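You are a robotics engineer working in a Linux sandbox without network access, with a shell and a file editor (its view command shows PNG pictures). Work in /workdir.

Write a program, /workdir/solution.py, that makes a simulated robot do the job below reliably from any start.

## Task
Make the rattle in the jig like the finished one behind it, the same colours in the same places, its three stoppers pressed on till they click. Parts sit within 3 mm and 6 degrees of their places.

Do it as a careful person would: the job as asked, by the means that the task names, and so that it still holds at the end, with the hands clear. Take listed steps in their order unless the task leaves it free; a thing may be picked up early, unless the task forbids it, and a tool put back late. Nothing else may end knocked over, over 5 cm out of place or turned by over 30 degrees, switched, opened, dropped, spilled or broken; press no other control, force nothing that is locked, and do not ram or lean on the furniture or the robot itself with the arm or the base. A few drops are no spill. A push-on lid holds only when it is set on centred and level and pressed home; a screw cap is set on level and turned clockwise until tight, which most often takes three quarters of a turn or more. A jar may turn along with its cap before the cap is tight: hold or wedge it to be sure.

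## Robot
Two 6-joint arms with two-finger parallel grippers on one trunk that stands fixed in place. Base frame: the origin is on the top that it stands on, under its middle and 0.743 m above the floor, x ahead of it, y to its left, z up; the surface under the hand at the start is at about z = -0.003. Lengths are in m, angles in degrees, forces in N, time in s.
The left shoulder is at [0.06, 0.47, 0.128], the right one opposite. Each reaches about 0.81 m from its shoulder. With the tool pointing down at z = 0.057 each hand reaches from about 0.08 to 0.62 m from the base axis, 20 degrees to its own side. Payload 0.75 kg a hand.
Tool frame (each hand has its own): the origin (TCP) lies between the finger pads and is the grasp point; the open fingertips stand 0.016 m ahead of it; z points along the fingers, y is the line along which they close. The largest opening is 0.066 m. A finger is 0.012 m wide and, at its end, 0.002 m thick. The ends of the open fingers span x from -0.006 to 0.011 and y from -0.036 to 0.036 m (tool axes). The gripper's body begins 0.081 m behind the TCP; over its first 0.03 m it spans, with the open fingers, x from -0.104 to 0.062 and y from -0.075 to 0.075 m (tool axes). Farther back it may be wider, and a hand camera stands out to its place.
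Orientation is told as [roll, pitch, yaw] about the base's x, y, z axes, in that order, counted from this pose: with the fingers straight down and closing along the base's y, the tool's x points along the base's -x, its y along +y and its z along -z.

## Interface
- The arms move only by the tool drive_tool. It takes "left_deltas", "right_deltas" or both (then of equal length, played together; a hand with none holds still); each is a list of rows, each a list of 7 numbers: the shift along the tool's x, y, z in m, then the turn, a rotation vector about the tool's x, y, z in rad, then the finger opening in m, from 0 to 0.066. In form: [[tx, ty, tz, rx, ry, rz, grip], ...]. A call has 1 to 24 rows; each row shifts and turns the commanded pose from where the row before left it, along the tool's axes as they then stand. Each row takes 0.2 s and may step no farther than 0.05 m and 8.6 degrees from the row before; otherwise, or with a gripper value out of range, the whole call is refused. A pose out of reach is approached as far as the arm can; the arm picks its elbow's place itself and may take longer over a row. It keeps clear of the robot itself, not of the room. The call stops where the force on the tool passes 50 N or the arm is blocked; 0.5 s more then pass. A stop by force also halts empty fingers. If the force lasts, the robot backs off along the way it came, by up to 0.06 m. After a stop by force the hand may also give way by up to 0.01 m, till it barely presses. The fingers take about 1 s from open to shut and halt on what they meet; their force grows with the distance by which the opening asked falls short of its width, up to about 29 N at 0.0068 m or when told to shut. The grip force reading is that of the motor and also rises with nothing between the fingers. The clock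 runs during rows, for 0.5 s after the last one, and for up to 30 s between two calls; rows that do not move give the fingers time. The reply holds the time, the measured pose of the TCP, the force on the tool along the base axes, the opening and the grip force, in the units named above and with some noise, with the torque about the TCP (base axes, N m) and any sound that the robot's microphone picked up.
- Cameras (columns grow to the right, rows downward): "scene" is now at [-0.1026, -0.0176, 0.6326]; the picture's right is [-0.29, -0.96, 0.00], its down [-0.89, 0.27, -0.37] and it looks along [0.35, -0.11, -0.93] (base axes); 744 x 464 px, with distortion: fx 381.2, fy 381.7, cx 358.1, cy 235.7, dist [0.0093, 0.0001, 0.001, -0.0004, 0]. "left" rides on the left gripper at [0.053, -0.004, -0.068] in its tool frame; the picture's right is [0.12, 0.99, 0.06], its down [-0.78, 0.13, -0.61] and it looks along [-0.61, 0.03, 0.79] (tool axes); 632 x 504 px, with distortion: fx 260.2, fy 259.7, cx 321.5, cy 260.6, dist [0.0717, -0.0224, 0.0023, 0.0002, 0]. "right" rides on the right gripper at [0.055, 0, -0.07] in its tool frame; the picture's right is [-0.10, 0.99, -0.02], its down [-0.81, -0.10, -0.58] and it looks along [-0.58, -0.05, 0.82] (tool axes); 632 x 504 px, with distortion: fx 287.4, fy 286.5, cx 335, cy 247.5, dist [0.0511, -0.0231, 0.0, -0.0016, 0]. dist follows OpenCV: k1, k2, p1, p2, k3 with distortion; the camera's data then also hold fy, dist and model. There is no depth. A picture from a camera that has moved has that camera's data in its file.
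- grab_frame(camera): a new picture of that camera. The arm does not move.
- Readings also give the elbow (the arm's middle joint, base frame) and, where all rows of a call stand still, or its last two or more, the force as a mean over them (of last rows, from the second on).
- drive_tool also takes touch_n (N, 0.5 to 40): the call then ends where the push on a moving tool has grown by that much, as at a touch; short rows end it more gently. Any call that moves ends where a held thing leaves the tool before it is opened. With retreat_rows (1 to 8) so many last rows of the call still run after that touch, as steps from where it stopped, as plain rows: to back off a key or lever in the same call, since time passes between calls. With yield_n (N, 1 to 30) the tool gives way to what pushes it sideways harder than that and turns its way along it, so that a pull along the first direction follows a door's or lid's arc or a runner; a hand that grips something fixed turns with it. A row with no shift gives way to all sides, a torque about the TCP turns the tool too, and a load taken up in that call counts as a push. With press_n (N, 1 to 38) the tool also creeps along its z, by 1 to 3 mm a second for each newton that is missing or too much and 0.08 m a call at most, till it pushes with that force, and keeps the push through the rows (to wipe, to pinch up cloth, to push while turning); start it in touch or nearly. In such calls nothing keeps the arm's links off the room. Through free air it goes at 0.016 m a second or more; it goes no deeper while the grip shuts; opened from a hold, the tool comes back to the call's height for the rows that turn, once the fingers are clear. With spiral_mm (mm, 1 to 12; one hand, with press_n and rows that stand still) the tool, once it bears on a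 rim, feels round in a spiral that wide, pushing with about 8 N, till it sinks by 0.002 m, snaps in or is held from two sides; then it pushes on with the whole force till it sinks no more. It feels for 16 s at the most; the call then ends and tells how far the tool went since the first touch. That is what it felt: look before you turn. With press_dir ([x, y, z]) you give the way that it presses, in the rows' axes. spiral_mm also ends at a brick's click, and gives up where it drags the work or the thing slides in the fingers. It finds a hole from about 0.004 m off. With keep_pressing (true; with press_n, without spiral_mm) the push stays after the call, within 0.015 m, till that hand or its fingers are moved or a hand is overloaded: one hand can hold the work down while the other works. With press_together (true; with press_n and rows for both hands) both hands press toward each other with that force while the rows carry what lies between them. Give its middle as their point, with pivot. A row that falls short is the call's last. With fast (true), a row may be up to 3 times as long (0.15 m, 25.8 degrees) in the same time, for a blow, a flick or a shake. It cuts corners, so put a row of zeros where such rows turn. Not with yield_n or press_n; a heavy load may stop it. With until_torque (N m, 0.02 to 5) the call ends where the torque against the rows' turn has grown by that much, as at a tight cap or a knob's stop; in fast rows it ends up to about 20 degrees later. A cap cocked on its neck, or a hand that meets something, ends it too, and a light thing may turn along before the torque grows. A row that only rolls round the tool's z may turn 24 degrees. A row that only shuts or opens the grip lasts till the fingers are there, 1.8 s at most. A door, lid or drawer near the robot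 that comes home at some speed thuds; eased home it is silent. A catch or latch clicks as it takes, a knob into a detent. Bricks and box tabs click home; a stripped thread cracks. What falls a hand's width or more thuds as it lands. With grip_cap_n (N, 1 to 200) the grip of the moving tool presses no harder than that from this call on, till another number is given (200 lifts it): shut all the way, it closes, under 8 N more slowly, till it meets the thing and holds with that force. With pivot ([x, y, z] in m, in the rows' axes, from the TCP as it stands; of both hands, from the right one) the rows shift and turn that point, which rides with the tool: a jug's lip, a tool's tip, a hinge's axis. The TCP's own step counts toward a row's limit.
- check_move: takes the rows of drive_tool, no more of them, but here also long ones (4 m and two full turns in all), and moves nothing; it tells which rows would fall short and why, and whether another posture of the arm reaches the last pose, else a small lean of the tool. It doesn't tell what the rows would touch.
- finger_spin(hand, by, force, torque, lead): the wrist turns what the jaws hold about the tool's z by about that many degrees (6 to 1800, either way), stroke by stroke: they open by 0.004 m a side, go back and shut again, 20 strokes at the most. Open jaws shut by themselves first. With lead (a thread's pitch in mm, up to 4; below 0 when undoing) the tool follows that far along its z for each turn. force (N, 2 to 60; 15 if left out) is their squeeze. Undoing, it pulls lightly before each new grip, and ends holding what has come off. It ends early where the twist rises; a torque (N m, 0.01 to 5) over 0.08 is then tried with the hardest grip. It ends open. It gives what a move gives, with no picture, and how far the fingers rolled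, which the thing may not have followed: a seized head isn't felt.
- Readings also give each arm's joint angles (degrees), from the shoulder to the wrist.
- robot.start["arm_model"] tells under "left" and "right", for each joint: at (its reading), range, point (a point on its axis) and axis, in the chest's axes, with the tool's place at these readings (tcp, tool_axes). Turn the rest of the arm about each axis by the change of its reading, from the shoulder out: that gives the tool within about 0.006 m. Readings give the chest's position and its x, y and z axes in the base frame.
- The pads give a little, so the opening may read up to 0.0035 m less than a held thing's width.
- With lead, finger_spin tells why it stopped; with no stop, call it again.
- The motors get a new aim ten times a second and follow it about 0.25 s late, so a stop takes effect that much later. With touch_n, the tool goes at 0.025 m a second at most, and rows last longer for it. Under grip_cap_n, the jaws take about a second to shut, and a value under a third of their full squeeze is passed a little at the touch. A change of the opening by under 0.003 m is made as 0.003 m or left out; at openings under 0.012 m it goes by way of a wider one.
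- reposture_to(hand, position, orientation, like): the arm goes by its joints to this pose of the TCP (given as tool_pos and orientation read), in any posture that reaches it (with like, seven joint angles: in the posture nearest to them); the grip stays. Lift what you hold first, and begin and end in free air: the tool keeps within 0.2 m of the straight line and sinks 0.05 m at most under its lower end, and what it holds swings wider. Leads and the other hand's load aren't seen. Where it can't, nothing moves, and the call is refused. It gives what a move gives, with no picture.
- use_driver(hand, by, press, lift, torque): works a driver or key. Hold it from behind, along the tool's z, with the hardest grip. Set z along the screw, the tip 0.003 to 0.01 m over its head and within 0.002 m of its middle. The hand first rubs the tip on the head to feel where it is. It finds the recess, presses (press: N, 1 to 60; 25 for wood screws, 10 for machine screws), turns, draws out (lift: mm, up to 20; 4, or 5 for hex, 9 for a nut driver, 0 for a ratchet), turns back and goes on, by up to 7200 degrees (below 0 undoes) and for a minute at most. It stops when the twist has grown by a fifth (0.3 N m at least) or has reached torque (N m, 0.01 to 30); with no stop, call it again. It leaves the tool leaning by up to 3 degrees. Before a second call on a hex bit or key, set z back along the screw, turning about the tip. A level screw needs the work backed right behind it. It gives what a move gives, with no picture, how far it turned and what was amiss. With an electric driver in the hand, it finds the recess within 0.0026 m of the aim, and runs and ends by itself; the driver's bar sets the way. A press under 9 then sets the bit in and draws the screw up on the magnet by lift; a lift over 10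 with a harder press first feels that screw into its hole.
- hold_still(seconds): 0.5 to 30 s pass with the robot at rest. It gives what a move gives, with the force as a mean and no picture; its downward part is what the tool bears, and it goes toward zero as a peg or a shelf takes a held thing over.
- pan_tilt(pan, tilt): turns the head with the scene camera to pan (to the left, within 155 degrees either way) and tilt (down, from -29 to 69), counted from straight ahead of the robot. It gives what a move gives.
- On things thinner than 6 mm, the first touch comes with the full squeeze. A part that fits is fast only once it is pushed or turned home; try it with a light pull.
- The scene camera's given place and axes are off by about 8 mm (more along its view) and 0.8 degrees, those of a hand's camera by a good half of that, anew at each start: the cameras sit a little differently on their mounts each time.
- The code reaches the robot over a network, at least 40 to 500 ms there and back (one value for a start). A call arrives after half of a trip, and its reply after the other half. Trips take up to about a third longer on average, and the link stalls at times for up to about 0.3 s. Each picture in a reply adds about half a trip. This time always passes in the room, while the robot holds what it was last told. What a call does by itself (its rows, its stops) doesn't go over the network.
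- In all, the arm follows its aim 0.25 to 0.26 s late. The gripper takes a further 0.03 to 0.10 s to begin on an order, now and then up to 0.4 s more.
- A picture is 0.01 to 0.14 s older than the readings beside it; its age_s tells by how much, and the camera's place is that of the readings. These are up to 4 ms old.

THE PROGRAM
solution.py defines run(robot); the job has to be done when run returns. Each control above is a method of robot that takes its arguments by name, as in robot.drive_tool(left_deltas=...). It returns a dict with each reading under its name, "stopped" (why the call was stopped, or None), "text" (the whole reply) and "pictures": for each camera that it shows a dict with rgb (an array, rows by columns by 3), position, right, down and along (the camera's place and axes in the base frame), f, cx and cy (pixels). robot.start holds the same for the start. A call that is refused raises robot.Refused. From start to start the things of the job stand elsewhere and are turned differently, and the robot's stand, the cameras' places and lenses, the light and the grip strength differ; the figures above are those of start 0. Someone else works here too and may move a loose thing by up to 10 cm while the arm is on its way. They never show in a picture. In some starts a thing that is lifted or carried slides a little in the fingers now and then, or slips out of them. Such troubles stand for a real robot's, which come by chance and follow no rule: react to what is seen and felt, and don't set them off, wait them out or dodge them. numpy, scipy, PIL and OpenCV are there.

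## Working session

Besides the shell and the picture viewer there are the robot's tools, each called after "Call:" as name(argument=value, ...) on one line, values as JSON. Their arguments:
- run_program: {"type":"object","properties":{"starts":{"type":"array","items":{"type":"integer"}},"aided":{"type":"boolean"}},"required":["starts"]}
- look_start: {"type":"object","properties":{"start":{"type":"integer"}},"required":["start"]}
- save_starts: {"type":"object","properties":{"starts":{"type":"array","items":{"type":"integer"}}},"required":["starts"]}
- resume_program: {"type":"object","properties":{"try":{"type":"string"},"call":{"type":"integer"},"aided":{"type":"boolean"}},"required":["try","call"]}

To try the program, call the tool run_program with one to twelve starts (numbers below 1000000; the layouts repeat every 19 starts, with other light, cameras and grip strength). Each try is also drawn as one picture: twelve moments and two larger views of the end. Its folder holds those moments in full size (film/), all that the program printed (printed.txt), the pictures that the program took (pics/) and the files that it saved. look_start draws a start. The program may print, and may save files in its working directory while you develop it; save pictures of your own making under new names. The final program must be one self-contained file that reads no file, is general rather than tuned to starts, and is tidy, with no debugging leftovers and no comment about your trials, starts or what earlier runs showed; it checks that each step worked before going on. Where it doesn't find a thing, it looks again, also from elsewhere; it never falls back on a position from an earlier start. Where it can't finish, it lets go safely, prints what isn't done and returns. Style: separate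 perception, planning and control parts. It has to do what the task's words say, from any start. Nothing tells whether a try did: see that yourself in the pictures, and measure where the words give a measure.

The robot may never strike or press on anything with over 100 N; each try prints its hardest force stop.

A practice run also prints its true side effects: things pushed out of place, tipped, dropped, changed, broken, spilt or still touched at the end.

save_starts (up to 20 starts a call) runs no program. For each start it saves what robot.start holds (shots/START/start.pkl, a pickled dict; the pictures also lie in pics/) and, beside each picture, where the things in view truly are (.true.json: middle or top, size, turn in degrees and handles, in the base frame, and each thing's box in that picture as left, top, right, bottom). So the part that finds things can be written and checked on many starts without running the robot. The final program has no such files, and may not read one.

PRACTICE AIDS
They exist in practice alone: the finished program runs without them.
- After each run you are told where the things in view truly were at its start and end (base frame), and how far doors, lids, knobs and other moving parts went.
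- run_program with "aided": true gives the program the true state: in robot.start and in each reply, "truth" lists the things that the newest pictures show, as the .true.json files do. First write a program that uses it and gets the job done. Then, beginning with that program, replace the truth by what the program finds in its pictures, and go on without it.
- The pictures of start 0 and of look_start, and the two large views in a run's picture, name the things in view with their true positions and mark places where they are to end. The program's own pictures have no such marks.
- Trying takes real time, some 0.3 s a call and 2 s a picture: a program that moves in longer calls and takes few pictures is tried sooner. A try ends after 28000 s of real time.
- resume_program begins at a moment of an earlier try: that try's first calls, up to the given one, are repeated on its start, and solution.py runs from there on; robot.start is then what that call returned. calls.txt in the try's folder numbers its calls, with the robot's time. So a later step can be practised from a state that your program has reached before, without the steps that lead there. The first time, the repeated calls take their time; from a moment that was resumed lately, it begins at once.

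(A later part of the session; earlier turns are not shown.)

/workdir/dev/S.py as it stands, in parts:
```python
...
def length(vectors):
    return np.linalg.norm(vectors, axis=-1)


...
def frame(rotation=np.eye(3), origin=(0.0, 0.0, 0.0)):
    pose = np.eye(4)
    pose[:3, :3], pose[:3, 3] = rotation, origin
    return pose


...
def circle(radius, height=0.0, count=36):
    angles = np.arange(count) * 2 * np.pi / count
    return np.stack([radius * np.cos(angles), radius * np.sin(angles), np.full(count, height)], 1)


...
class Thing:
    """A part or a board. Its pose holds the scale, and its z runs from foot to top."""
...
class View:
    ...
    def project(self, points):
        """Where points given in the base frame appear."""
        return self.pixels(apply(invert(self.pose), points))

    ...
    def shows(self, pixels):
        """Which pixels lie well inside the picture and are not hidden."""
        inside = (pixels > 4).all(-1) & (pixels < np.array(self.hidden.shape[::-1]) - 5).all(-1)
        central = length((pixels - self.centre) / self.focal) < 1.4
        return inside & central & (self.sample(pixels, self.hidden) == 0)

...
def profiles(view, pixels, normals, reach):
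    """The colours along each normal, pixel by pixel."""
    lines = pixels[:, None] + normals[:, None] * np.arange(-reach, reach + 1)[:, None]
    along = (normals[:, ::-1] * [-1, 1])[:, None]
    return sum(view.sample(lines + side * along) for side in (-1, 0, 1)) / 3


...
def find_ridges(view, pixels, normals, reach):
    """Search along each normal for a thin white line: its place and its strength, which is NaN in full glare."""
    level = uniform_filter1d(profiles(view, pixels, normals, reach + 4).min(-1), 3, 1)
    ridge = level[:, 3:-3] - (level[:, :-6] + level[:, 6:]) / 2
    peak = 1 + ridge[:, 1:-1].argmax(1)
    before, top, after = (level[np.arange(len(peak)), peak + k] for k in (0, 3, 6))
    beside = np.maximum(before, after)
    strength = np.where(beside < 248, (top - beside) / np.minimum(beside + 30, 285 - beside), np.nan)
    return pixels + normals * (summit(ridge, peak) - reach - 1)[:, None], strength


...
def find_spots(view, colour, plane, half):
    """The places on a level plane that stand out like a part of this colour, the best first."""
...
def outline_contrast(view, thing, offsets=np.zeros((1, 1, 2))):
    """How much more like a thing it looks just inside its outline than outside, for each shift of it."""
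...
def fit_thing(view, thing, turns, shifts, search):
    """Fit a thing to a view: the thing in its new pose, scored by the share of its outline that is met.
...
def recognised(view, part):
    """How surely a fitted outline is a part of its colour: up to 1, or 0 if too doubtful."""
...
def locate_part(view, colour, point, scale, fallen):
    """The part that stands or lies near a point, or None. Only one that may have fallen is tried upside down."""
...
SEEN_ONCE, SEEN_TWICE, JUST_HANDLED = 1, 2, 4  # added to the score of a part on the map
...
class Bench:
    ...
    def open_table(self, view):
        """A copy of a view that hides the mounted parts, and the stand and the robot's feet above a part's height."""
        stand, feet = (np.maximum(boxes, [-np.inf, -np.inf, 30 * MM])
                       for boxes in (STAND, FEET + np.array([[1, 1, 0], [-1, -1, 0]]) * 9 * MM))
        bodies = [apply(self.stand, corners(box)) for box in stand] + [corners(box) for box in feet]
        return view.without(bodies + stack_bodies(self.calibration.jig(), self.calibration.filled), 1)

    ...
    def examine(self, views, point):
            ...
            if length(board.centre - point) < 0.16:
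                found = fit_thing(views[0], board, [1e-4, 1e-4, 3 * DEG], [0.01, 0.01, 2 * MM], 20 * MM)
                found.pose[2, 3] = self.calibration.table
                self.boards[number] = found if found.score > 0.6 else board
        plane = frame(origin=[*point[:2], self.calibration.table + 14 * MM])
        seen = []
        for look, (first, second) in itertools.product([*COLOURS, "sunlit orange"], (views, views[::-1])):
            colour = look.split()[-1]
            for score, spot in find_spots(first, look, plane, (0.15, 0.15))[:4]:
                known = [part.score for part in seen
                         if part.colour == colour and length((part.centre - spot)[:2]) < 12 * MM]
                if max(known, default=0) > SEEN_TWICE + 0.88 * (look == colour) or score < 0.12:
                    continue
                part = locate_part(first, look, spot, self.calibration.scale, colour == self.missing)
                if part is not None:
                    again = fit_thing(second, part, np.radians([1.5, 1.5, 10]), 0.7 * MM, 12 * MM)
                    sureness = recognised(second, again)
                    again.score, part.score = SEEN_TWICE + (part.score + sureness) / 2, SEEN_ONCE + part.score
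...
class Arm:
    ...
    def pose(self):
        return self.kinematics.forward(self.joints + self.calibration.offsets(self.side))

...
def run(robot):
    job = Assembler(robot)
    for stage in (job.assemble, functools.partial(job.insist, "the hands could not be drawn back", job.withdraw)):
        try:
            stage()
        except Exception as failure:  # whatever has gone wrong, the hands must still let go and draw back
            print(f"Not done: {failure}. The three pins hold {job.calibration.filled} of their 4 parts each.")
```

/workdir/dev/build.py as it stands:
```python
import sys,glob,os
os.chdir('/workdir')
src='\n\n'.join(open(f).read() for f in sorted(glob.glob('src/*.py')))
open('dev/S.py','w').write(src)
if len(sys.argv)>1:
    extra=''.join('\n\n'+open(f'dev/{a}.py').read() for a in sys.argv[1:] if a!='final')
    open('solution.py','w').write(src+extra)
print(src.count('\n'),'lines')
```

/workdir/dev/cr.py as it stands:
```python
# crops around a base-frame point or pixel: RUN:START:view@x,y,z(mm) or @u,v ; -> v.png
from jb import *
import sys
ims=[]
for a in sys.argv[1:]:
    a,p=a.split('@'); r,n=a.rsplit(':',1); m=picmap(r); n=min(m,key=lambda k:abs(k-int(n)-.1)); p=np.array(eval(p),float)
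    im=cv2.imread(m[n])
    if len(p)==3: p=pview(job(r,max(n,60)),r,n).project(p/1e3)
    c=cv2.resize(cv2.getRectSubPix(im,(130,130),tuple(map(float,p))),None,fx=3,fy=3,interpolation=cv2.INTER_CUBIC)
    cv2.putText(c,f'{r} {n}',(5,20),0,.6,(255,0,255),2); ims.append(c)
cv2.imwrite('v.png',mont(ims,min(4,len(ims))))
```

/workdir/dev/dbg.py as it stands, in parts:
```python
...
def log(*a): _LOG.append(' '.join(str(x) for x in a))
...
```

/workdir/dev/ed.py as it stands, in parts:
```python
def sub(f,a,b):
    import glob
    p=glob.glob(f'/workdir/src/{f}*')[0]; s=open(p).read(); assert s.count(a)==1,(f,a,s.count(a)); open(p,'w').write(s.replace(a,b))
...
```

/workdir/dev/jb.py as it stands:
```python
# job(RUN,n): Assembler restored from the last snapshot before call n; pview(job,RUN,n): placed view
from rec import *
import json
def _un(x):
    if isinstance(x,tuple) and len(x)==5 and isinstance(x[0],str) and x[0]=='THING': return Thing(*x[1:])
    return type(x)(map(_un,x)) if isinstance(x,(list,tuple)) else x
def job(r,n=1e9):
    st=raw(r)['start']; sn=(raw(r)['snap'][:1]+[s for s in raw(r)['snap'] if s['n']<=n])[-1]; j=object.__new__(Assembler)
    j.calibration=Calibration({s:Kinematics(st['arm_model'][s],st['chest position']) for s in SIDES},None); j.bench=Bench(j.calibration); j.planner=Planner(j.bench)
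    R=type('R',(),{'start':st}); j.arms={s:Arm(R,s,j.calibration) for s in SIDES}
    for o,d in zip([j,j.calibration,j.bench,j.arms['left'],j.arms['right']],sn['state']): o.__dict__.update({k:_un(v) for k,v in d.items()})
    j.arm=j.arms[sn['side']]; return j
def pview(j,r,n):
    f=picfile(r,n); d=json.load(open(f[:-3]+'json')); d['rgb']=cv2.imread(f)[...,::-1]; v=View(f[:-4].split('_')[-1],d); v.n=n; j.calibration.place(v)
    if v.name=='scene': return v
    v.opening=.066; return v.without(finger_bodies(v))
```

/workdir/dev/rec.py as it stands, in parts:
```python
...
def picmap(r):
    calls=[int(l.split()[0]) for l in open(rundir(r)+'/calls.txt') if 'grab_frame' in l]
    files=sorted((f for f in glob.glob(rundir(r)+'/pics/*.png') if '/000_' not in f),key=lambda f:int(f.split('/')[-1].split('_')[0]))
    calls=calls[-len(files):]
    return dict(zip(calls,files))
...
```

View /workdir/dev/v.png

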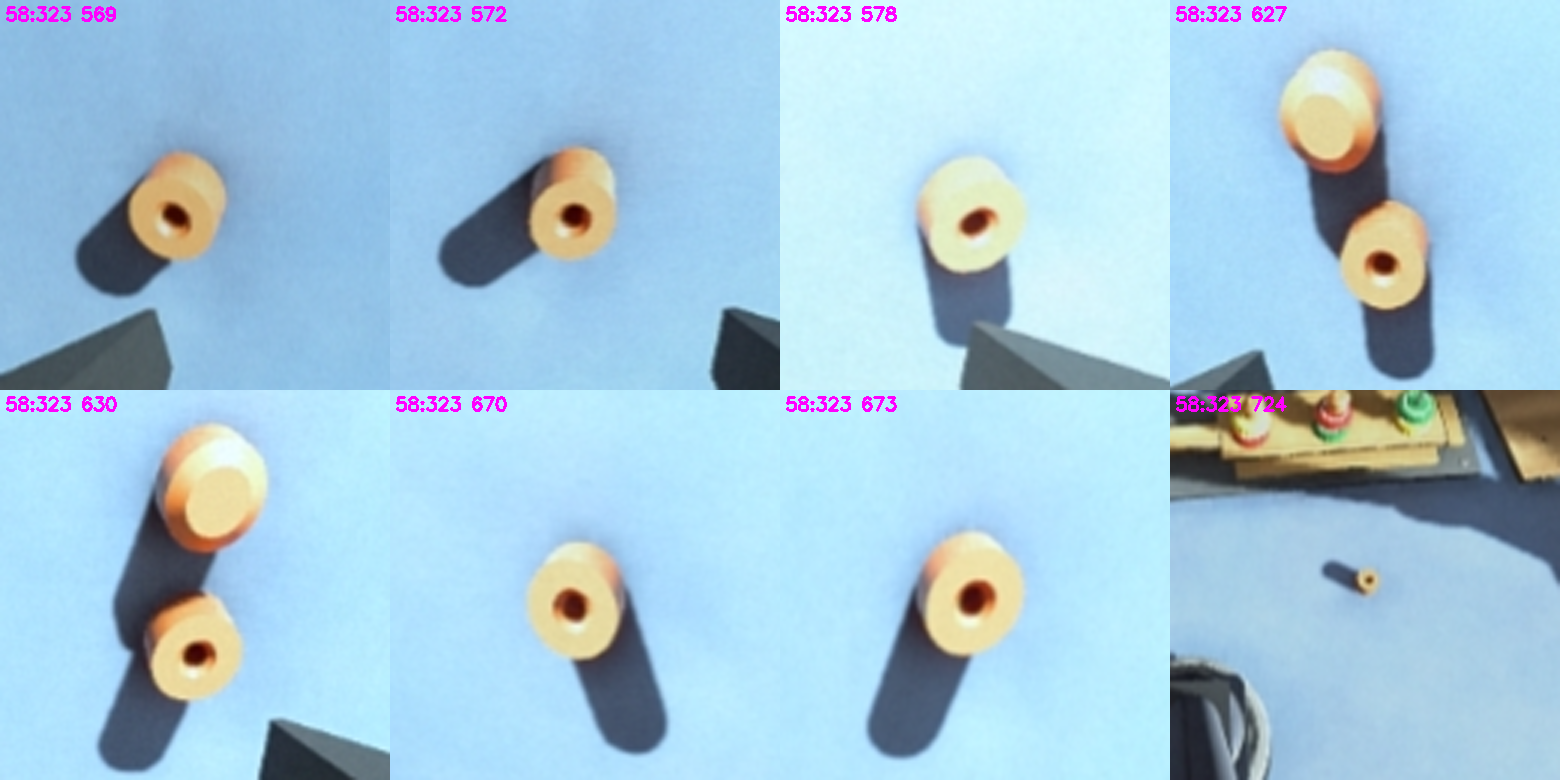

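```bash
cd /workdir/dev; cat > t107.py <<'E'
import re,sys,glob,numpy as np
# held history per carry
for r in sys.argv[1:]:
  for f in sorted(glob.glob(f'/workdir/runs/{int(r):03d}_start*/log.txt')):
    seq=[];out=[]
    for l in open(f):
        if '>pick' in l:
            if seq: out.append(seq)
            seq=[]
        m=re.match(r'\s*held\s+<(\w+) \[([^\]]*)\] ax\[([^\]]*)\] q([\d.]+)',l)
        if m: seq.append((m.group(1),np.array(m.group(2).split(),float),np.array(m.group(3).split(),float),float(m.group(4))))
    out.append(seq)
    for s in out:
        if len(s)>=3 and (s[0][0]=='orange' or len(s)>4):
            print(f.split('/')[3],s[0][0],' | '.join(f'{p[0]:.1f},{p[2]:.1f} a{a[0]:.0f} q{q:.2f}' for c,p,a,q in s[:9]))
E
python3 t107.py 58 53 | cut -c1-230
```

```text
058_start156 black 2.4,11.0 a0 q1.00 | 2.5,10.8 a1 q1.00 | 2.2,11.1 a-1 q0.88 | 2.6,10.4 a-3 q0.87 | 2.9,10.0 a-4 q0.90 | 2.8,9.9 a-4 q0.97
058_start303 orange 2.6,12.2 a-0 q0.90 | 2.6,12.5 a0 q0.93 | 2.5,12.7 a0 q0.93 | 2.4,12.8 a1 q0.93
058_start303 orange 0.4,12.1 a-2 q0.78 | 0.2,12.0 a-2 q0.90 | 0.2,12.1 a-1 q0.93 | 0.2,12.2 a-1 q0.90
058_start303 orange 1.7,10.1 a-1 q0.73 | 1.7,10.5 a-0 q0.87 | 1.7,10.7 a-0 q0.87 | 1.6,10.8 a0 q0.87
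058_start312 orange 2.9,11.7 a-1 q0.90 | 2.8,11.8 a-1 q0.93 | 2.8,11.9 a-1 q0.93 | 2.8,11.9 a-1 q0.87
058_start312 orange 3.1,11.4 a-1 q0.90 | 3.0,11.3 a-1 q0.90 | 3.1,11.2 a-1 q0.90 | 3.1,11.2 a-2 q0.90
058_start312 orange 1.7,11.0 a-1 q0.83 | 1.7,10.9 a-1 q0.93 | 1.8,10.8 a-1 q0.93 | 1.8,10.7 a-1 q0.93
058_start314 orange 2.5,14.2 a-1 q1.00 | 2.7,14.7 a-2 q1.00 | 2.7,14.9 a-1 q1.00 | 2.6,15.0 a-1 q0.94
058_start314 orange 3.1,10.9 a-2 q0.93 | 3.1,11.0 a-2 q0.87 | 3.0,11.2 a-2 q0.93 | 3.0,11.2 a-2 q0.93
058_start314 orange 2.7,10.4 a-2 q0.80 | 2.7,10.3 a-2 q0.90 | 2.7,10.3 a-2 q0.87 | 2.7,10.4 a-2 q0.87
058_start318 orange 1.2,8.3 a-1 q0.83 | 1.4,8.3 a-0 q0.83 | 1.4,8.2 a0 q0.80
058_start318 orange 2.8,9.8 a0 q0.87 | 2.8,9.7 a-0 q0.90 | 3.0,9.6 a-0 q0.87 | 3.1,9.4 a-0 q0.90
058_start318 orange 2.6,11.4 a-2 q0.90 | 2.7,11.5 a-2 q1.00 | 2.7,11.5 a-1 q1.00 | 2.8,11.5 a-1 q1.00
058_start323 orange 3.0,12.1 a-1 q0.90 | 3.3,11.5 a-1 q0.77 | 4.8,10.6 a-2 q0.52 | 4.2,10.2 a-1 q0.73 | 6.1,8.7 a-3 q0.53 | 6.9,7.4 a-6 q0.58 | 6.6,6.9 a-5 q0.60 | 7.8,5.8 a-7 q0.55 | 6.5,6.3 a-5 q0.67
058_start323 orange 2.1,10.0 a-1 q0.73 | 3.3,9.2 a-4 q0.73 | 2.7,9.1 a-2 q0.60 | 3.1,9.4 a-2 q0.73
058_start323 orange 2.0,10.2 a-2 q0.77 | 1.9,10.6 a-2 q0.87 | 1.9,10.7 a-2 q0.87 | 1.8,10.7 a-2 q0.90
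058_start339 orange 2.6,9.3 a-1 q0.83 | 2.7,9.2 a-1 q0.87 | 2.7,9.2 a-1 q0.97 | 2.7,9.2 a-1 q0.97
058_start339 orange 2.2,10.3 a-2 q0.77 | 2.2,10.2 a-2 q0.93 | 2.3,10.1 a-2 q0.97 | 2.3,10.1 a-2 q0.97
058_start339 orange 3.1,10.7 a-0 q1.00 | 3.2,10.4 a-1 q1.00 | 3.3,10.2 a-2 q1.00 | 3.3,10.2 a-2 q1.00
058_start346 orange 3.1,11.3 a-1 q0.97 | 3.2,11.3 a-1 q0.97 | 3.1,11.4 a-1 q0.97 | 3.0,11.5 a-1 q0.97
058_start346 orange 1.6,11.0 a-0 q0.87 | 1.7,10.9 a-1 q0.80 | 1.7,10.9 a-1 q0.87 | 1.7,10.9 a-1 q0.87
058_start346 orange 4.0,12.9 a-0 q0.93 | 4.2,12.6 a-1 q0.97 | 4.3,12.4 a-1 q0.97 | 4.4,12.4 a-2 q0.97
053_start150 orange 2.5,8.9 a-0 q1.00 | 2.5,8.9 a-1 q1.00 | 2.5,9.0 a-1 q0.93 | 2.4,9.0 a-2 q0.93
053_start150 orange 3.1,9.6 a-2 q0.97 | 3.1,9.6 a-2 q1.00 | 3.2,9.5 a-2 q0.97 | 3.1,9.6 a-3 q0.93
053_start150 orange 2.4,9.6 a-1 q1.00 | 2.5,9.7 a-1 q1.00 | 2.6,9.6 a-2 q1.00 | 2.6,9.7 a-4 q1.00
053_start151 orange 3.3,10.0 a-1 q0.87 | 3.3,10.3 a-0 q0.93 | 3.3,10.4 a0 q0.90 | 3.4,10.4 a0 q0.73
053_start151 orange 2.4,10.1 a-2 q0.80 | 2.2,10.3 a-2 q0.87 | 2.3,10.4 a-2 q0.90 | 2.3,10.5 a-2 q0.83
053_start151 orange 2.9,11.9 a-1 q0.93 | 2.8,11.9 a-1 q0.93 | 2.9,11.8 a-1 q0.97 | 3.0,11.7 a-1 q0.90
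053_start154 orange 2.7,11.2 a0 q0.73 | 2.8,10.9 a-0 q0.90 | 2.9,11.0 a-0 q0.87 | 2.9,11.0 a0 q0.90
053_start154 orange 3.1,10.5 a-0 q0.77 | 3.2,10.3 a-0 q0.80 | 3.2,10.5 a-0 q0.83 | 3.2,10.5 a-0 q0.80
053_start154 orange 3.4,13.1 a1 q0.87 | 3.3,12.5 a0 q1.00 | 3.5,12.2 a-0 q1.00
053_start155 orange 2.8,11.0 a-0 q0.73 | 2.9,10.9 a-0 q0.87 | 3.0,10.8 a-0 q0.90 | 3.0,10.8 a-1 q0.83
053_start155 orange 3.9,10.2 a0 q0.90 | 4.0,10.3 a0 q0.83 | 4.0,10.3 a0 q0.90
053_start155 orange 1.9,10.3 a0 q0.93 | 2.0,10.2 a-0 q0.93 | 2.1,10.1 a-0 q0.93 | 2.1,10.1 a-0 q0.93
053_start157 orange 1.4,11.4 a-3 q0.87 | 1.4,11.3 a-2 q0.90 | 1.5,11.2 a-1 q0.87 | 1.7,11.0 a-1 q0.80
053_start157 orange 2.5,11.0 a-1 q1.00 | 2.6,10.8 a-1 q0.97 | 2.7,10.7 a-1 q1.00 | 2.7,10.6 a-1 q1.00
053_start157 orange 2.5,11.7 a0 q0.97 | 2.6,11.7 a-0 q0.93 | 2.7,11.7 a-0 q0.97 | 3.1,11.5 a-2 q0.93 | 3.2,11.4 a-3 q0.97 | 3.2,11.3 a-3 q0.93
053_start158 orange 3.0,11.1 a-1 q0.93 | 2.9,11.2 a-1 q0.93 | 2.9,11.3 a-1 q0.90 | 3.0,11.3 a-0 q0.80
053_start158 orange 2.0,11.3 a-1 q0.90 | 1.9,11.3 a-0 q0.93 | 1.9,11.3 a-0 q0.87 | 1.9,11.3 a0 q0.83
053_start158 orange 3.4,10.4 a6 q0.93 | 3.5,10.4 a6 q0.83 | 3.4,10.4 a6 q0.90 | 3.4,10.3 a6 q0.93
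053_start160 orange 1.7,11.2 a3 q0.77 | 1.7,10.7 a1 q0.93 | 1.8,10.4 a1 q0.80 | 1.8,10.2 a1 q0.73
053_start160 orange 2.7,13.1 a1 q0.90 | 2.8,13.0 a0 q0.90 | 2.9,13.0 a0 q1.00 | 2.9,13.0 a0 q0.87
053_start160 orange 2.8,10.3 a-3 q0.67 | 2.9,10.7 a-2 q0.80 | 2.9,10.9 a-1 q0.93 | 3.0,10.8 a-1 q0.90
053_start162 orange 1.3,11.0 a-1 q0.87 | 1.2,10.8 a-2 q0.87 | 1.3,10.8 a-2 q0.87 | 1.3,10.8 a-2 q0.87
053_start162 orange 2.3,9.9 a-3 q0.87 | 2.4,9.9 a-3 q0.87 | 2.4,9.8 a-2 q0.77 | 2.4,9.8 a-2 q0.83
053_start162 orange 2.9,11.6 a-1 q0.90 | 2.8,11.6 a-0 q0.90 | 2.8,11.6 a-0 q0.87 | 2.9,11.6 a-0 q0.83
```

```bash
cd /workdir/dev; grep -n -E '^(!!|>mount|mount ->)|>inspect' ../runs/058_start156/log.txt | sed -n '1,60p' | cut -c1-100 | paste - - | cut -c1-160; grep -E 'locate_part.*yellow' ../runs/058_start156/log.txt | cut -c1-170 | head -20
```

```text
182:>mount  red 0	184:  >inspect  [434.  362.    6.7]
258:mount -> False  4.7s	259:>mount  red 0
362:mount -> True  1.9s	363:>mount  green 1
365:  >inspect  [429.  237.2  17.2]	445:mount -> False  3.9s
446:>mount  green 1	551:mount -> True  1.9s
552:>mount  yellow 2	554:  >inspect  [425.1 298.4  15.8]
582:  >inspect  [366.  237.1  17.1]	656:mount -> False  7.5s
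657:>mount  yellow 2	778:mount -> True  1.9s
779:>mount  white 0	781:  >inspect  [ 196.  -364.     6.7]
907:mount -> True  2.8s	908:>mount  black 1
910:  >inspect  [ 170.  -206.     6.7]	1056:mount -> True  3.2s
1057:>mount  blue 2	1059:  >inspect  [ 374.  -262.     6.7]
1181:mount -> True  3.4s	1182:>mount  yellow 0
1199:  >inspect  [344.  366.    4.7]	1222:  >inspect  [424.2 298.4  14.2]
1239:  >inspect  [386.  276.    4.7]	1260:  >inspect  [424.1 298.4  16.4]
1294:  >inspect  [338.  360.    4.6]	1315:  >inspect  [430.  292.    4.6]
1334:  >inspect  [424.5 298.3  14.6]	1353:  >inspect  [424.1 297.8  16.5]
1389:  >inspect  [342.  374.    4.6]	1410:  >inspect  [423.1 298.5  17.6]
1448:  >inspect  [346.  366.    4.6]	1473:  >inspect  [422.  299.   18.2]
1490:  >inspect  [392.  276.    4.6]	1513:  >inspect  [423.5 297.6  16.4]
1532:  >inspect  [255.9 255.    4.6] 0.18	1550:  >inspect  [253.1 385.    4.6] 0.18
1570:  >inspect  [126.  252.2   4.6] 0.18	1586:  >inspect  [385.9 257.9   4.6] 0.18
1605:  >inspect  [383.1 387.8   4.6] 0.18	1630:  >inspect  [123.1 382.1   4.6] 0.18
1646:  >inspect  [258.8 125.    4.6] 0.18	1662:  >inspect  [128.8 122.2   4.6] 0.18
1678:  >inspect  [388.7 127.9   4.6] 0.18	1694:  >inspect  [250.2 514.9   4.6] 0.18
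1714:  >inspect  [346.5 362.6  -0.9]	1735:  >inspect  [380.2 517.8   4.6] 0.18
1751:  >inspect  [120.3 512.1   4.6] 0.18	1771:  >inspect  [ -4.  249.3   4.6] 0.18
1788:  >inspect  [515.9 260.7   4.6] 0.18	1806:  >inspect  [513.  390.7   4.6] 0.18
1823:  >inspect  [ -6.9 379.3   4.6] 0.18	1840:  >inspect  [261.6  -4.9   4.6] 0.18
1865:  >inspect  [518.7 130.7   4.6] 0.18	1889:  >inspect  [ -1.2 119.3   4.6] 0.18
   locate_part view64 yellow [434.  286.    6.7] -> <yellow [425.9 295.9  18.2] ax[-0.1 -0.8 57.3] q0.75> 52/81 sw-0.16 0.1s
   locate_part view67 yellow [436.  292.    6.7] -> <yellow [425.7 296.6  18.9] ax[ 0.7 -0.2 57.3] q0.72> 53/96 sw0.39 0.1s
   locate_part view117 yellow [427.  301.2   5. ] -> <yellow [425.4 298.5  14.6] ax[ 4.5  6.8 56.7] q0.84> 50/59 sw0.93 0.1s
   locate_part view120 yellow [437.  307.2   5. ] -> <yellow [426.2 299.5  15.6] ax[ 0.5  0.1 57.3] q0.83> 69/77 sw0.43 0.1s
   locate_part view172 yellow [369.1 228.4   4.9] -> <yellow [366.2 237.2  17.8] ax[-0.2 -0.8 57.3] q0.80> 53/63 sw0.25 0.1s
   locate_part view175 yellow [373.1 232.4   4.9] -> <yellow [366.  236.4  15.2] ax[-0.1 -0.7 57.3] q0.78> 56/88 sw0.55 0.1s
   locate_part view181 yellow [376.  237.1   4.9] -> <yellow [366.7 237.8  14.7] ax[ 0.   0.3 57.3] q0.85> 83/89 sw0.22 0.0s
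   locate_part view342 yellow [436.  292.    4.7] -> <yellow [427.8 294.8  10.4] ax[  0.1  -0.8 -57.3] q0.90> 41/44 sw0.53 0.1s
   locate_part view357 yellow [442.  302.    4.7] -> <yellow [424.1 298.4  16.4] ax[-0.2 -0.2 57.3] q0.79> 30/64 sw-0.58 0.1s
   locate_part view379 yellow [428.  300.    4.6] -> <yellow [424.5 298.3  14.6] ax[ 0.7  0.6 57.3] q0.84> 87/96 sw0.41 0.0s
   locate_part view382 yellow [434.5 296.3   4.6] -> <yellow [424.1 297.8  16.5] ax[ 1.2  0.3 57.3] q0.70> 48/64 sw-0.09 0.1s
   locate_part view401 yellow [440.  298.    4.6] -> <yellow [423.1 298.5  17.6] ax[ 0.7 -0.6 57.3] q0.75> 56/64 sw0.47 0.1s
   locate_part view414 yellow [436.  290.    4.6] -> <yellow [423.7 297.6  17.5] ax[-0.5  0.6 57.3] q0.84> 27/36 sw0.64 0.1s
   locate_part view426 yellow [428.  298.    4.6] -> <yellow [423.8 297.4  14.4] ax[ 1.2  0.1 57.3] q0.73> 60/64 sw0.04 0.1s
   locate_part view429 yellow [440.  302.    4.6] -> <yellow [423.8 298.8  15.9] ax[ 0.3 -0.2 57.3] q0.80> 39/64 sw-0.07 0.1s
   locate_part view493 yellow [344.2 366.9   4.6] -> <yellow [346.6 360.   -1.9] ax[ -0.5   0.1 -57.3] q0.73> 46/64 sw-1.07 0.1s
   locate_part view496 yellow [344.2 368.9   4.6] -> <yellow [348.8 360.6  -3.6] ax[ -1.1   0.2 -57.3] q0.74> 48/64 sw-1.41 0.1s
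```

```bash
cd /workdir/dev; python3 - <<'E'
from jb import *
import subprocess
r='58:156'; m=picmap(r); P=np.array([424.5,298,15])/1e3; out=[]
for n in sorted(m):
    if n<60 or n>440 or 'left' not in m[n]: continue
    j=job(r,n); v=pview(j,r,n)
    if v.shows(v.project(P+circle(.017))).all() and length(v.pose[:3,3]-P)<.2: out.append(n)
print(out)
subprocess.run(['python3','cr.py']+[f'{r}:{n}@424.5,298,15' for n in out[::2][:12]])
E
```

```text
[64, 67, 172, 175, 178, 184, 187, 192, 345, 348, 351, 354, 357, 360, 363, 376, 379, 382, 385, 388, 391, 401, 404, 407, 417, 420, 423, 426, 429, 432, 435]
```

View /workdir/dev/v.png

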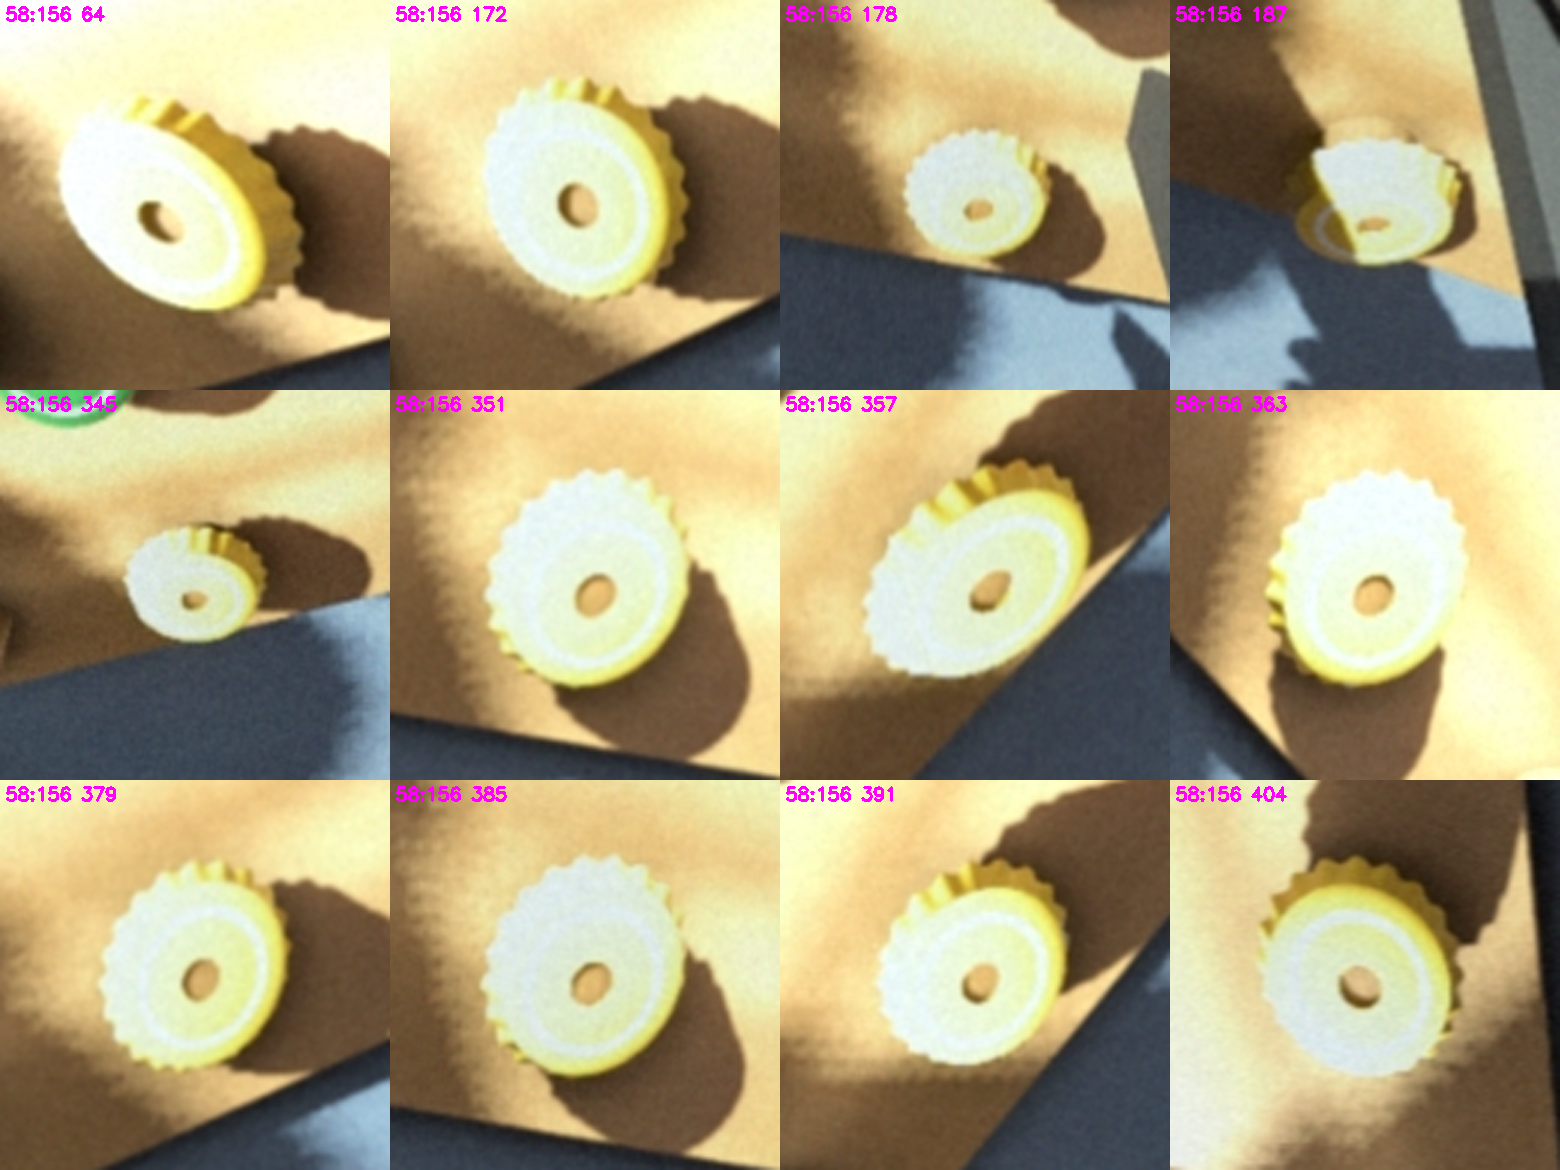

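```bash
cd /workdir/dev; cat ed.py; cat > t108.py <<'E'
from jb import *
r='58:156'; m=picmap(r); P=np.array([424.5,298,15])/1e3
tot=np.zeros(3)
for n in [64, 67, 172, 175, 178, 345, 348, 351, 354, 357, 360, 363, 376, 379, 382, 385, 388, 391, 401, 404, 407, 417, 420, 423, 426, 429, 432, 435]:
    j=job(r,n); v=j.bench.open_table(pview(j,r,n)); s=f'{n} '
    sp=find_spots(v,'yellow',frame(origin=[*P[:2],j.calibration.table+.014]),(.15,.15))
    k=min(range(len(sp)),key=lambda k:length(sp[k][1]-P))
    lp=locate_part(v,'yellow',sp[k][1],j.calibration.scale,False)
    s+=f'rank {k} {sp[k][0]:.2f} d{length((sp[k][1]-P)[:2])*1e3:.0f} loc {lp.score if lp else 0:.2f} |'; tot[0]+=bool(lp) and k<4
    for i,look in enumerate(('yellow','sunlit yellow')):
        t=fit_thing(v,Thing(look,frame(np.eye(3)*j.calibration.scale,P)),np.radians(1.5),.002,.007)
        s+=f' {look} {t.score:.2f} c{outline_contrast(v,t)[0]:.2f} rec {recognised(v,t):.2f} d{length(t.centre-P)*1e3:.1f} |'; tot[1+i]+=recognised(v,t)>0
    print(s)
print(tot)
E
python3 t108.py | tail -30
python3 - <<'E'
from ed import *
sub('30','''    level = uniform_filter1d(profiles(view, pixels, normals, reach + 4).min(-1), 3, 1)
''','''    colours = profiles(view, pixels, normals, reach + 4)
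    level, brightest = uniform_filter1d(colours.min(-1), 3, 1), np.median(colours.max(-1), 1)
''')
sub('30','''    strength = np.where(beside < 248, (top - beside) / np.minimum(beside + 30, 285 - beside), np.nan)
''','''    short_of_white = np.where(brightest > 215, brightest, 255) - beside
    strength = np.where(short_of_white > 20, (top - beside) / (np.clip(short_of_white, 0, beside) + 30), np.nan)
''')
E
cd ..; python3 dev/build.py; cd dev; python3 t108.py
```

```text
def sub(f,a,b):
    import glob
    p=glob.glob(f'/workdir/src/{f}*')[0]; s=open(p).read(); assert s.count(a)==1,(f,a,s.count(a)); open(p,'w').write(s.replace(a,b))
def between(f,a,b,new):
    """replace from the start of a up to the start of b (None: end of file)"""
    import glob
    p=glob.glob(f'/workdir/src/{f}*')[0]; s=open(p).read(); assert s.count(a)==1,(f,a,s.count(a)); i=s.index(a); j=len(s) if b is None else s.index(b,i+1); open(p,'w').write(s[:i]+new+s[j:])
64 rank 1 0.28 d16 loc 0.74 | yellow 0.83 c0.25 rec 0.72 d4.0 | sunlit yellow 0.86 c0.45 rec 0.87 d4.0 |
67 rank 1 0.23 d12 loc 0.72 | yellow 0.77 c0.31 rec 0.72 d3.8 | sunlit yellow 0.82 c0.47 rec 0.86 d3.7 |
172 rank 1 0.12 d11 loc 0.00 | yellow 0.65 c0.22 rec 0.00 d1.6 | sunlit yellow 0.78 c0.47 rec 0.84 d1.3 |
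175 rank 2 0.20 d14 loc 0.00 | yellow 0.75 c0.28 rec 0.00 d1.1 | sunlit yellow 0.81 c0.48 rec 0.86 d1.2 |
178 rank 6 0.27 d19 loc 0.00 | yellow 0.74 c0.28 rec 0.00 d1.9 | sunlit yellow 0.76 c0.48 rec 0.83 d2.0 |
345 rank 4 0.29 d18 loc 0.76 | yellow 0.72 c0.34 rec 0.70 d1.0 | sunlit yellow 0.75 c0.50 rec 0.83 d1.1 |
348 rank 0 0.20 d10 loc 0.00 | yellow 0.76 c0.27 rec 0.00 d1.3 | sunlit yellow 0.79 c0.47 rec 0.84 d1.3 |
351 rank 2 0.09 d12 loc 0.00 | yellow 0.78 c0.24 rec 0.00 d1.4 | sunlit yellow 0.79 c0.48 rec 0.85 d1.5 |
354 rank 2 0.20 d8 loc 0.00 | yellow 0.81 c0.25 rec 0.71 d0.7 | sunlit yellow 0.89 c0.48 rec 0.91 d0.6 |
357 rank 1 0.36 d16 loc 0.79 | yellow 0.82 c0.36 rec 0.79 d1.3 | sunlit yellow 0.81 c0.47 rec 0.86 d1.2 |
360 rank 5 0.16 d14 loc 0.00 | yellow 0.79 c0.24 rec 0.00 d1.3 | sunlit yellow 0.81 c0.47 rec 0.86 d1.4 |
363 rank 3 0.12 d33 loc 0.00 | yellow 0.66 c0.15 rec 0.00 d1.4 | sunlit yellow 0.77 c0.47 rec 0.83 d1.5 |
376 rank 0 0.15 d9 loc 0.00 | yellow 0.70 c0.25 rec 0.00 d1.5 | sunlit yellow 0.78 c0.47 rec 0.84 d1.3 |
379 rank 0 0.33 d4 loc 0.84 | yellow 0.91 c0.35 rec 0.84 d0.7 | sunlit yellow 0.91 c0.48 rec 0.93 d0.7 |
382 rank 0 0.22 d10 loc 0.00 | yellow 0.78 c0.28 rec 0.71 d1.2 | sunlit yellow 0.82 c0.48 rec 0.87 d0.8 |
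385 rank 3 0.10 d12 loc 0.00 | yellow 0.76 c0.24 rec 0.00 d1.1 | sunlit yellow 0.76 c0.46 rec 0.82 d1.1 |
388 rank 2 0.16 d9 loc 0.00 | yellow 0.78 c0.26 rec 0.00 d1.2 | sunlit yellow 0.79 c0.45 rec 0.83 d1.2 |
391 rank 4 0.26 d14 loc 0.73 | yellow 0.79 c0.30 rec 0.73 d0.9 | sunlit yellow 0.86 c0.48 rec 0.90 d0.7 |
401 rank 3 0.23 d16 loc 0.75 | yellow 0.81 c0.29 rec 0.73 d2.2 | sunlit yellow 0.82 c0.46 rec 0.85 d1.9 |
404 rank 3 0.11 d10 loc 0.00 | yellow 0.78 c0.20 rec 0.00 d1.2 | sunlit yellow 0.78 c0.45 rec 0.82 d1.1 |
407 rank 4 0.18 d9 loc 0.00 | yellow 0.78 c0.26 rec 0.00 d1.2 | sunlit yellow 0.81 c0.46 rec 0.85 d0.9 |
417 rank 4 0.34 d12 loc 0.76 | yellow 0.73 c0.35 rec 0.72 d1.0 | sunlit yellow 0.75 c0.50 rec 0.83 d1.1 |
420 rank 0 0.20 d10 loc 0.00 | yellow 0.76 c0.26 rec 0.00 d1.4 | sunlit yellow 0.83 c0.48 rec 0.87 d1.2 |
423 rank 2 0.10 d14 loc 0.00 | yellow 0.77 c0.23 rec 0.00 d1.0 | sunlit yellow 0.80 c0.48 rec 0.86 d1.0 |
426 rank 3 0.20 d4 loc 0.73 | yellow 0.82 c0.27 rec 0.73 d0.6 | sunlit yellow 0.81 c0.46 rec 0.85 d0.5 |
429 rank 3 0.35 d16 loc 0.77 | yellow 0.86 c0.33 rec 0.80 d1.3 | sunlit yellow 0.83 c0.46 rec 0.86 d1.4 |
432 rank 2 0.18 d12 loc 0.00 | yellow 0.75 c0.24 rec 0.00 d1.5 | sunlit yellow 0.83 c0.48 rec 0.88 d1.4 |
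435 rank 3 0.18 d42 loc 0.00 | yellow 0.72 c0.19 rec 0.00 d1.3 | sunlit yellow 0.77 c0.48 rec 0.83 d1.3 |
[ 7. 12. 28.]
1947 lines
64 rank 1 0.28 d16 loc 0.75 | yellow 0.83 c0.25 rec 0.72 d3.9 | sunlit yellow 0.92 c0.45 rec 0.92 d4.0 |
67 rank 1 0.23 d12 loc 0.83 | yellow 0.92 c0.31 rec 0.82 d3.8 | sunlit yellow 0.98 c0.47 rec 0.97 d3.7 |
172 rank 1 0.12 d11 loc 0.00 | yellow 0.80 c0.22 rec 0.00 d1.4 | sunlit yellow 0.94 c0.48 rec 0.94 d1.5 |
175 rank 2 0.20 d14 loc 0.78 | yellow 0.89 c0.28 rec 0.78 d1.2 | sunlit yellow 0.96 c0.48 rec 0.96 d1.2 |
178 rank 6 0.27 d19 loc 0.77 | yellow 0.88 c0.28 rec 0.77 d1.9 | sunlit yellow 0.89 c0.48 rec 0.91 d2.0 |
345 rank 4 0.29 d18 loc 0.80 | yellow 0.87 c0.34 rec 0.81 d1.1 | sunlit yellow 0.86 c0.50 rec 0.91 d1.1 |
348 rank 0 0.20 d10 loc 0.76 | yellow 0.90 c0.27 rec 0.78 d1.6 | sunlit yellow 0.95 c0.48 rec 0.95 d1.4 |
351 rank 2 0.09 d12 loc 0.00 | yellow 0.92 c0.24 rec 0.78 d1.6 | sunlit yellow 0.94 c0.48 rec 0.94 d1.5 |
354 rank 2 0.20 d8 loc 0.75 | yellow 0.89 c0.26 rec 0.77 d0.4 | sunlit yellow 0.98 c0.48 rec 0.97 d0.4 |
357 rank 1 0.36 d16 loc 0.89 | yellow 0.98 c0.36 rec 0.89 d1.3 | sunlit yellow 0.96 c0.47 rec 0.96 d1.1 |
360 rank 5 0.16 d14 loc 0.79 | yellow 0.94 c0.25 rec 0.79 d1.4 | sunlit yellow 0.94 c0.47 rec 0.94 d1.4 |
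363 rank 3 0.12 d33 loc 0.00 | yellow 0.80 c0.15 rec 0.00 d1.7 | sunlit yellow 0.91 c0.47 rec 0.92 d1.7 |
376 rank 0 0.15 d9 loc 0.00 | yellow 0.86 c0.25 rec 0.74 d1.6 | sunlit yellow 0.95 c0.47 rec 0.95 d1.3 |
379 rank 0 0.33 d4 loc 0.89 | yellow 0.98 c0.35 rec 0.89 d0.6 | sunlit yellow 0.99 c0.48 rec 0.98 d0.6 |
382 rank 0 0.22 d10 loc 0.79 | yellow 0.93 c0.28 rec 0.81 d1.7 | sunlit yellow 0.95 c0.48 rec 0.95 d1.1 |
385 rank 3 0.10 d12 loc 0.76 | yellow 0.91 c0.24 rec 0.77 d1.1 | sunlit yellow 0.90 c0.46 rec 0.91 d1.1 |
388 rank 2 0.16 d9 loc 0.77 | yellow 0.93 c0.26 rec 0.79 d1.3 | sunlit yellow 0.93 c0.45 rec 0.92 d1.1 |
391 rank 4 0.26 d14 loc 0.82 | yellow 0.91 c0.30 rec 0.81 d1.0 | sunlit yellow 0.98 c0.48 rec 0.97 d0.7 |
401 rank 3 0.23 d16 loc 0.83 | yellow 0.98 c0.29 rec 0.84 d2.2 | sunlit yellow 0.96 c0.46 rec 0.95 d1.9 |
404 rank 3 0.11 d10 loc 0.00 | yellow 0.93 c0.20 rec 0.75 d1.3 | sunlit yellow 0.94 c0.45 rec 0.93 d1.2 |
407 rank 4 0.18 d9 loc 0.80 | yellow 0.95 c0.27 rec 0.81 d1.3 | sunlit yellow 0.93 c0.46 rec 0.92 d1.0 |
417 rank 4 0.34 d12 loc 0.86 | yellow 0.86 c0.35 rec 0.81 d1.2 | sunlit yellow 0.85 c0.50 rec 0.90 d1.0 |
420 rank 0 0.20 d10 loc 0.77 | yellow 0.89 c0.26 rec 0.76 d1.4 | sunlit yellow 0.95 c0.48 rec 0.95 d1.2 |
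423 rank 2 0.10 d14 loc 0.00 | yellow 0.91 c0.23 rec 0.76 d1.1 | sunlit yellow 0.94 c0.49 rec 0.95 d1.0 |
426 rank 3 0.20 d4 loc 0.83 | yellow 0.96 c0.28 rec 0.83 d0.5 | sunlit yellow 0.93 c0.47 rec 0.93 d0.5 |
429 rank 3 0.35 d16 loc 0.86 | yellow 1.00 c0.34 rec 0.89 d1.4 | sunlit yellow 0.94 c0.46 rec 0.93 d1.3 |
432 rank 2 0.18 d12 loc 0.74 | yellow 0.86 c0.24 rec 0.74 d1.5 | sunlit yellow 0.96 c0.48 rec 0.96 d1.4 |
435 rank 3 0.18 d42 loc 0.00 | yellow 0.85 c0.19 rec 0.00 d1.4 | sunlit yellow 0.93 c0.48 rec 0.93 d1.4 |
[15. 25. 28.]
```

```bash
cd /workdir/dev; python3 - <<'E'
from ed import *
sub('36','''            for score, spot in find_spots(first, look, plane, (0.15, 0.15))[:4]:
''','''            leads = [(part.score - SEEN_ONCE, part.centre) for part in self.parts
                     if part.colour == colour and length(part.centre - point) < 0.03]
            for score, spot in find_spots(first, look, plane, (0.15, 0.15))[:4] + leads:
''')
E
cd ..; python3 dev/build.py; cd dev; cat bx.py; time timeout 570 python3 bx.py 58:156,58:323,37:239,37:219,25:4 miss,false 2 2>&1 | tail -40 | cut -c1-200
```

```text
1949 lines
# two-view benchmark: replay examine on recorded inspects: bx.py RUNS kinds [step]
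from jb import *
import bm,sys,re,collections
from multiprocessing import Pool
def one(r):
    s,G,parts,V=bm.cases(r); out=[]; txt=open(rundir(r)+'/log.txt').read()
    for m in list(re.finditer(r'>inspect\s+\[(.*?)\](.*?)inspect ->',txt,re.S))[::STEP]:
        point=np.array(m[1].split(),float)/1e3; calls=[int(x) for x in re.findall(r'#(\d+) t',m[2])]
        ns=[n for n in V if calls and calls[0]<n<=calls[-1]+1]
        if len(ns)!=2: continue
        n=min(ns); j=job(r,n); vs=[mkview(r,V[k]) for k in sorted(ns)]; j.bench.open_table=lambda v:v; j.bench.parts=[]; j.bench.missing=None
        found=j.bench.examine(vs,point); live=[p for p in parts if p[2]>n]; v=vs[0]
        for c,p,_ in live:
            if length(p-point)<.08 and all(w.shows(w.project(p+circle(SHAPES[c].radius+.005))).all() for w in vs):
                ok=[t for t in found if t.colour==c and length((t.centre-p)[:2])<.012]
                out.append((r,c,'hit' if ok else 'miss',crop(v,Thing(c,frame(np.eye(3)*s,p)),f'{r}#{n} {c}',130,2.2,dots=False),(r,ns,(p*1e3).round())))
        for t in found:
            if not any(c==t.colour and length((t.centre-p)[:2])<.016 for c,p,_ in live): out.append((r,t.colour,'false',crop(v,t,f'{r}#{n}\n{t.colour} {t.score-2:.2f} z{(t.centre[2]-G[2,3])*1e3:.0f}',130,2.2),(r,ns,(t.centre*1e3).round())))
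    return out
if __name__=='__main__':
    STEP=int(sys.argv[3]) if len(sys.argv)>3 else 1
    runs=sum(([a] if ':' in a else [f"{a}:{d.split('start')[1]}" for d in sorted(glob.glob(f'../runs/{int(a):03d}_*'))] for a in sys.argv[1].split(',')),[])
    with Pool(2) as p: out=sum(p.map(one,runs,1),[])
    C=collections.Counter(o[1:3] for o in out); print(*[f"{c} {C[c,'hit']}/{C[c,'miss']}/{C[c,'false']}" for c in COLOURS],sep=' | ')
    pickle.dump(out,open('bx.pkl','wb'))
    ims=[o[3] for o in sorted(out,key=lambda o:(o[2],o[1])) if o[2] in sys.argv[2]]
    if ims: cv2.imwrite('v.png',mont(ims[::len(ims)//108+1],12))
red 9/0/1 | yellow 10/4/0 | green 5/0/0 | white 5/1/2 | black 2/0/1 | blue 7/5/5 | orange 20/1/3
real	3m10.319s
user	5m57.499s
sys	0m2.886s
```

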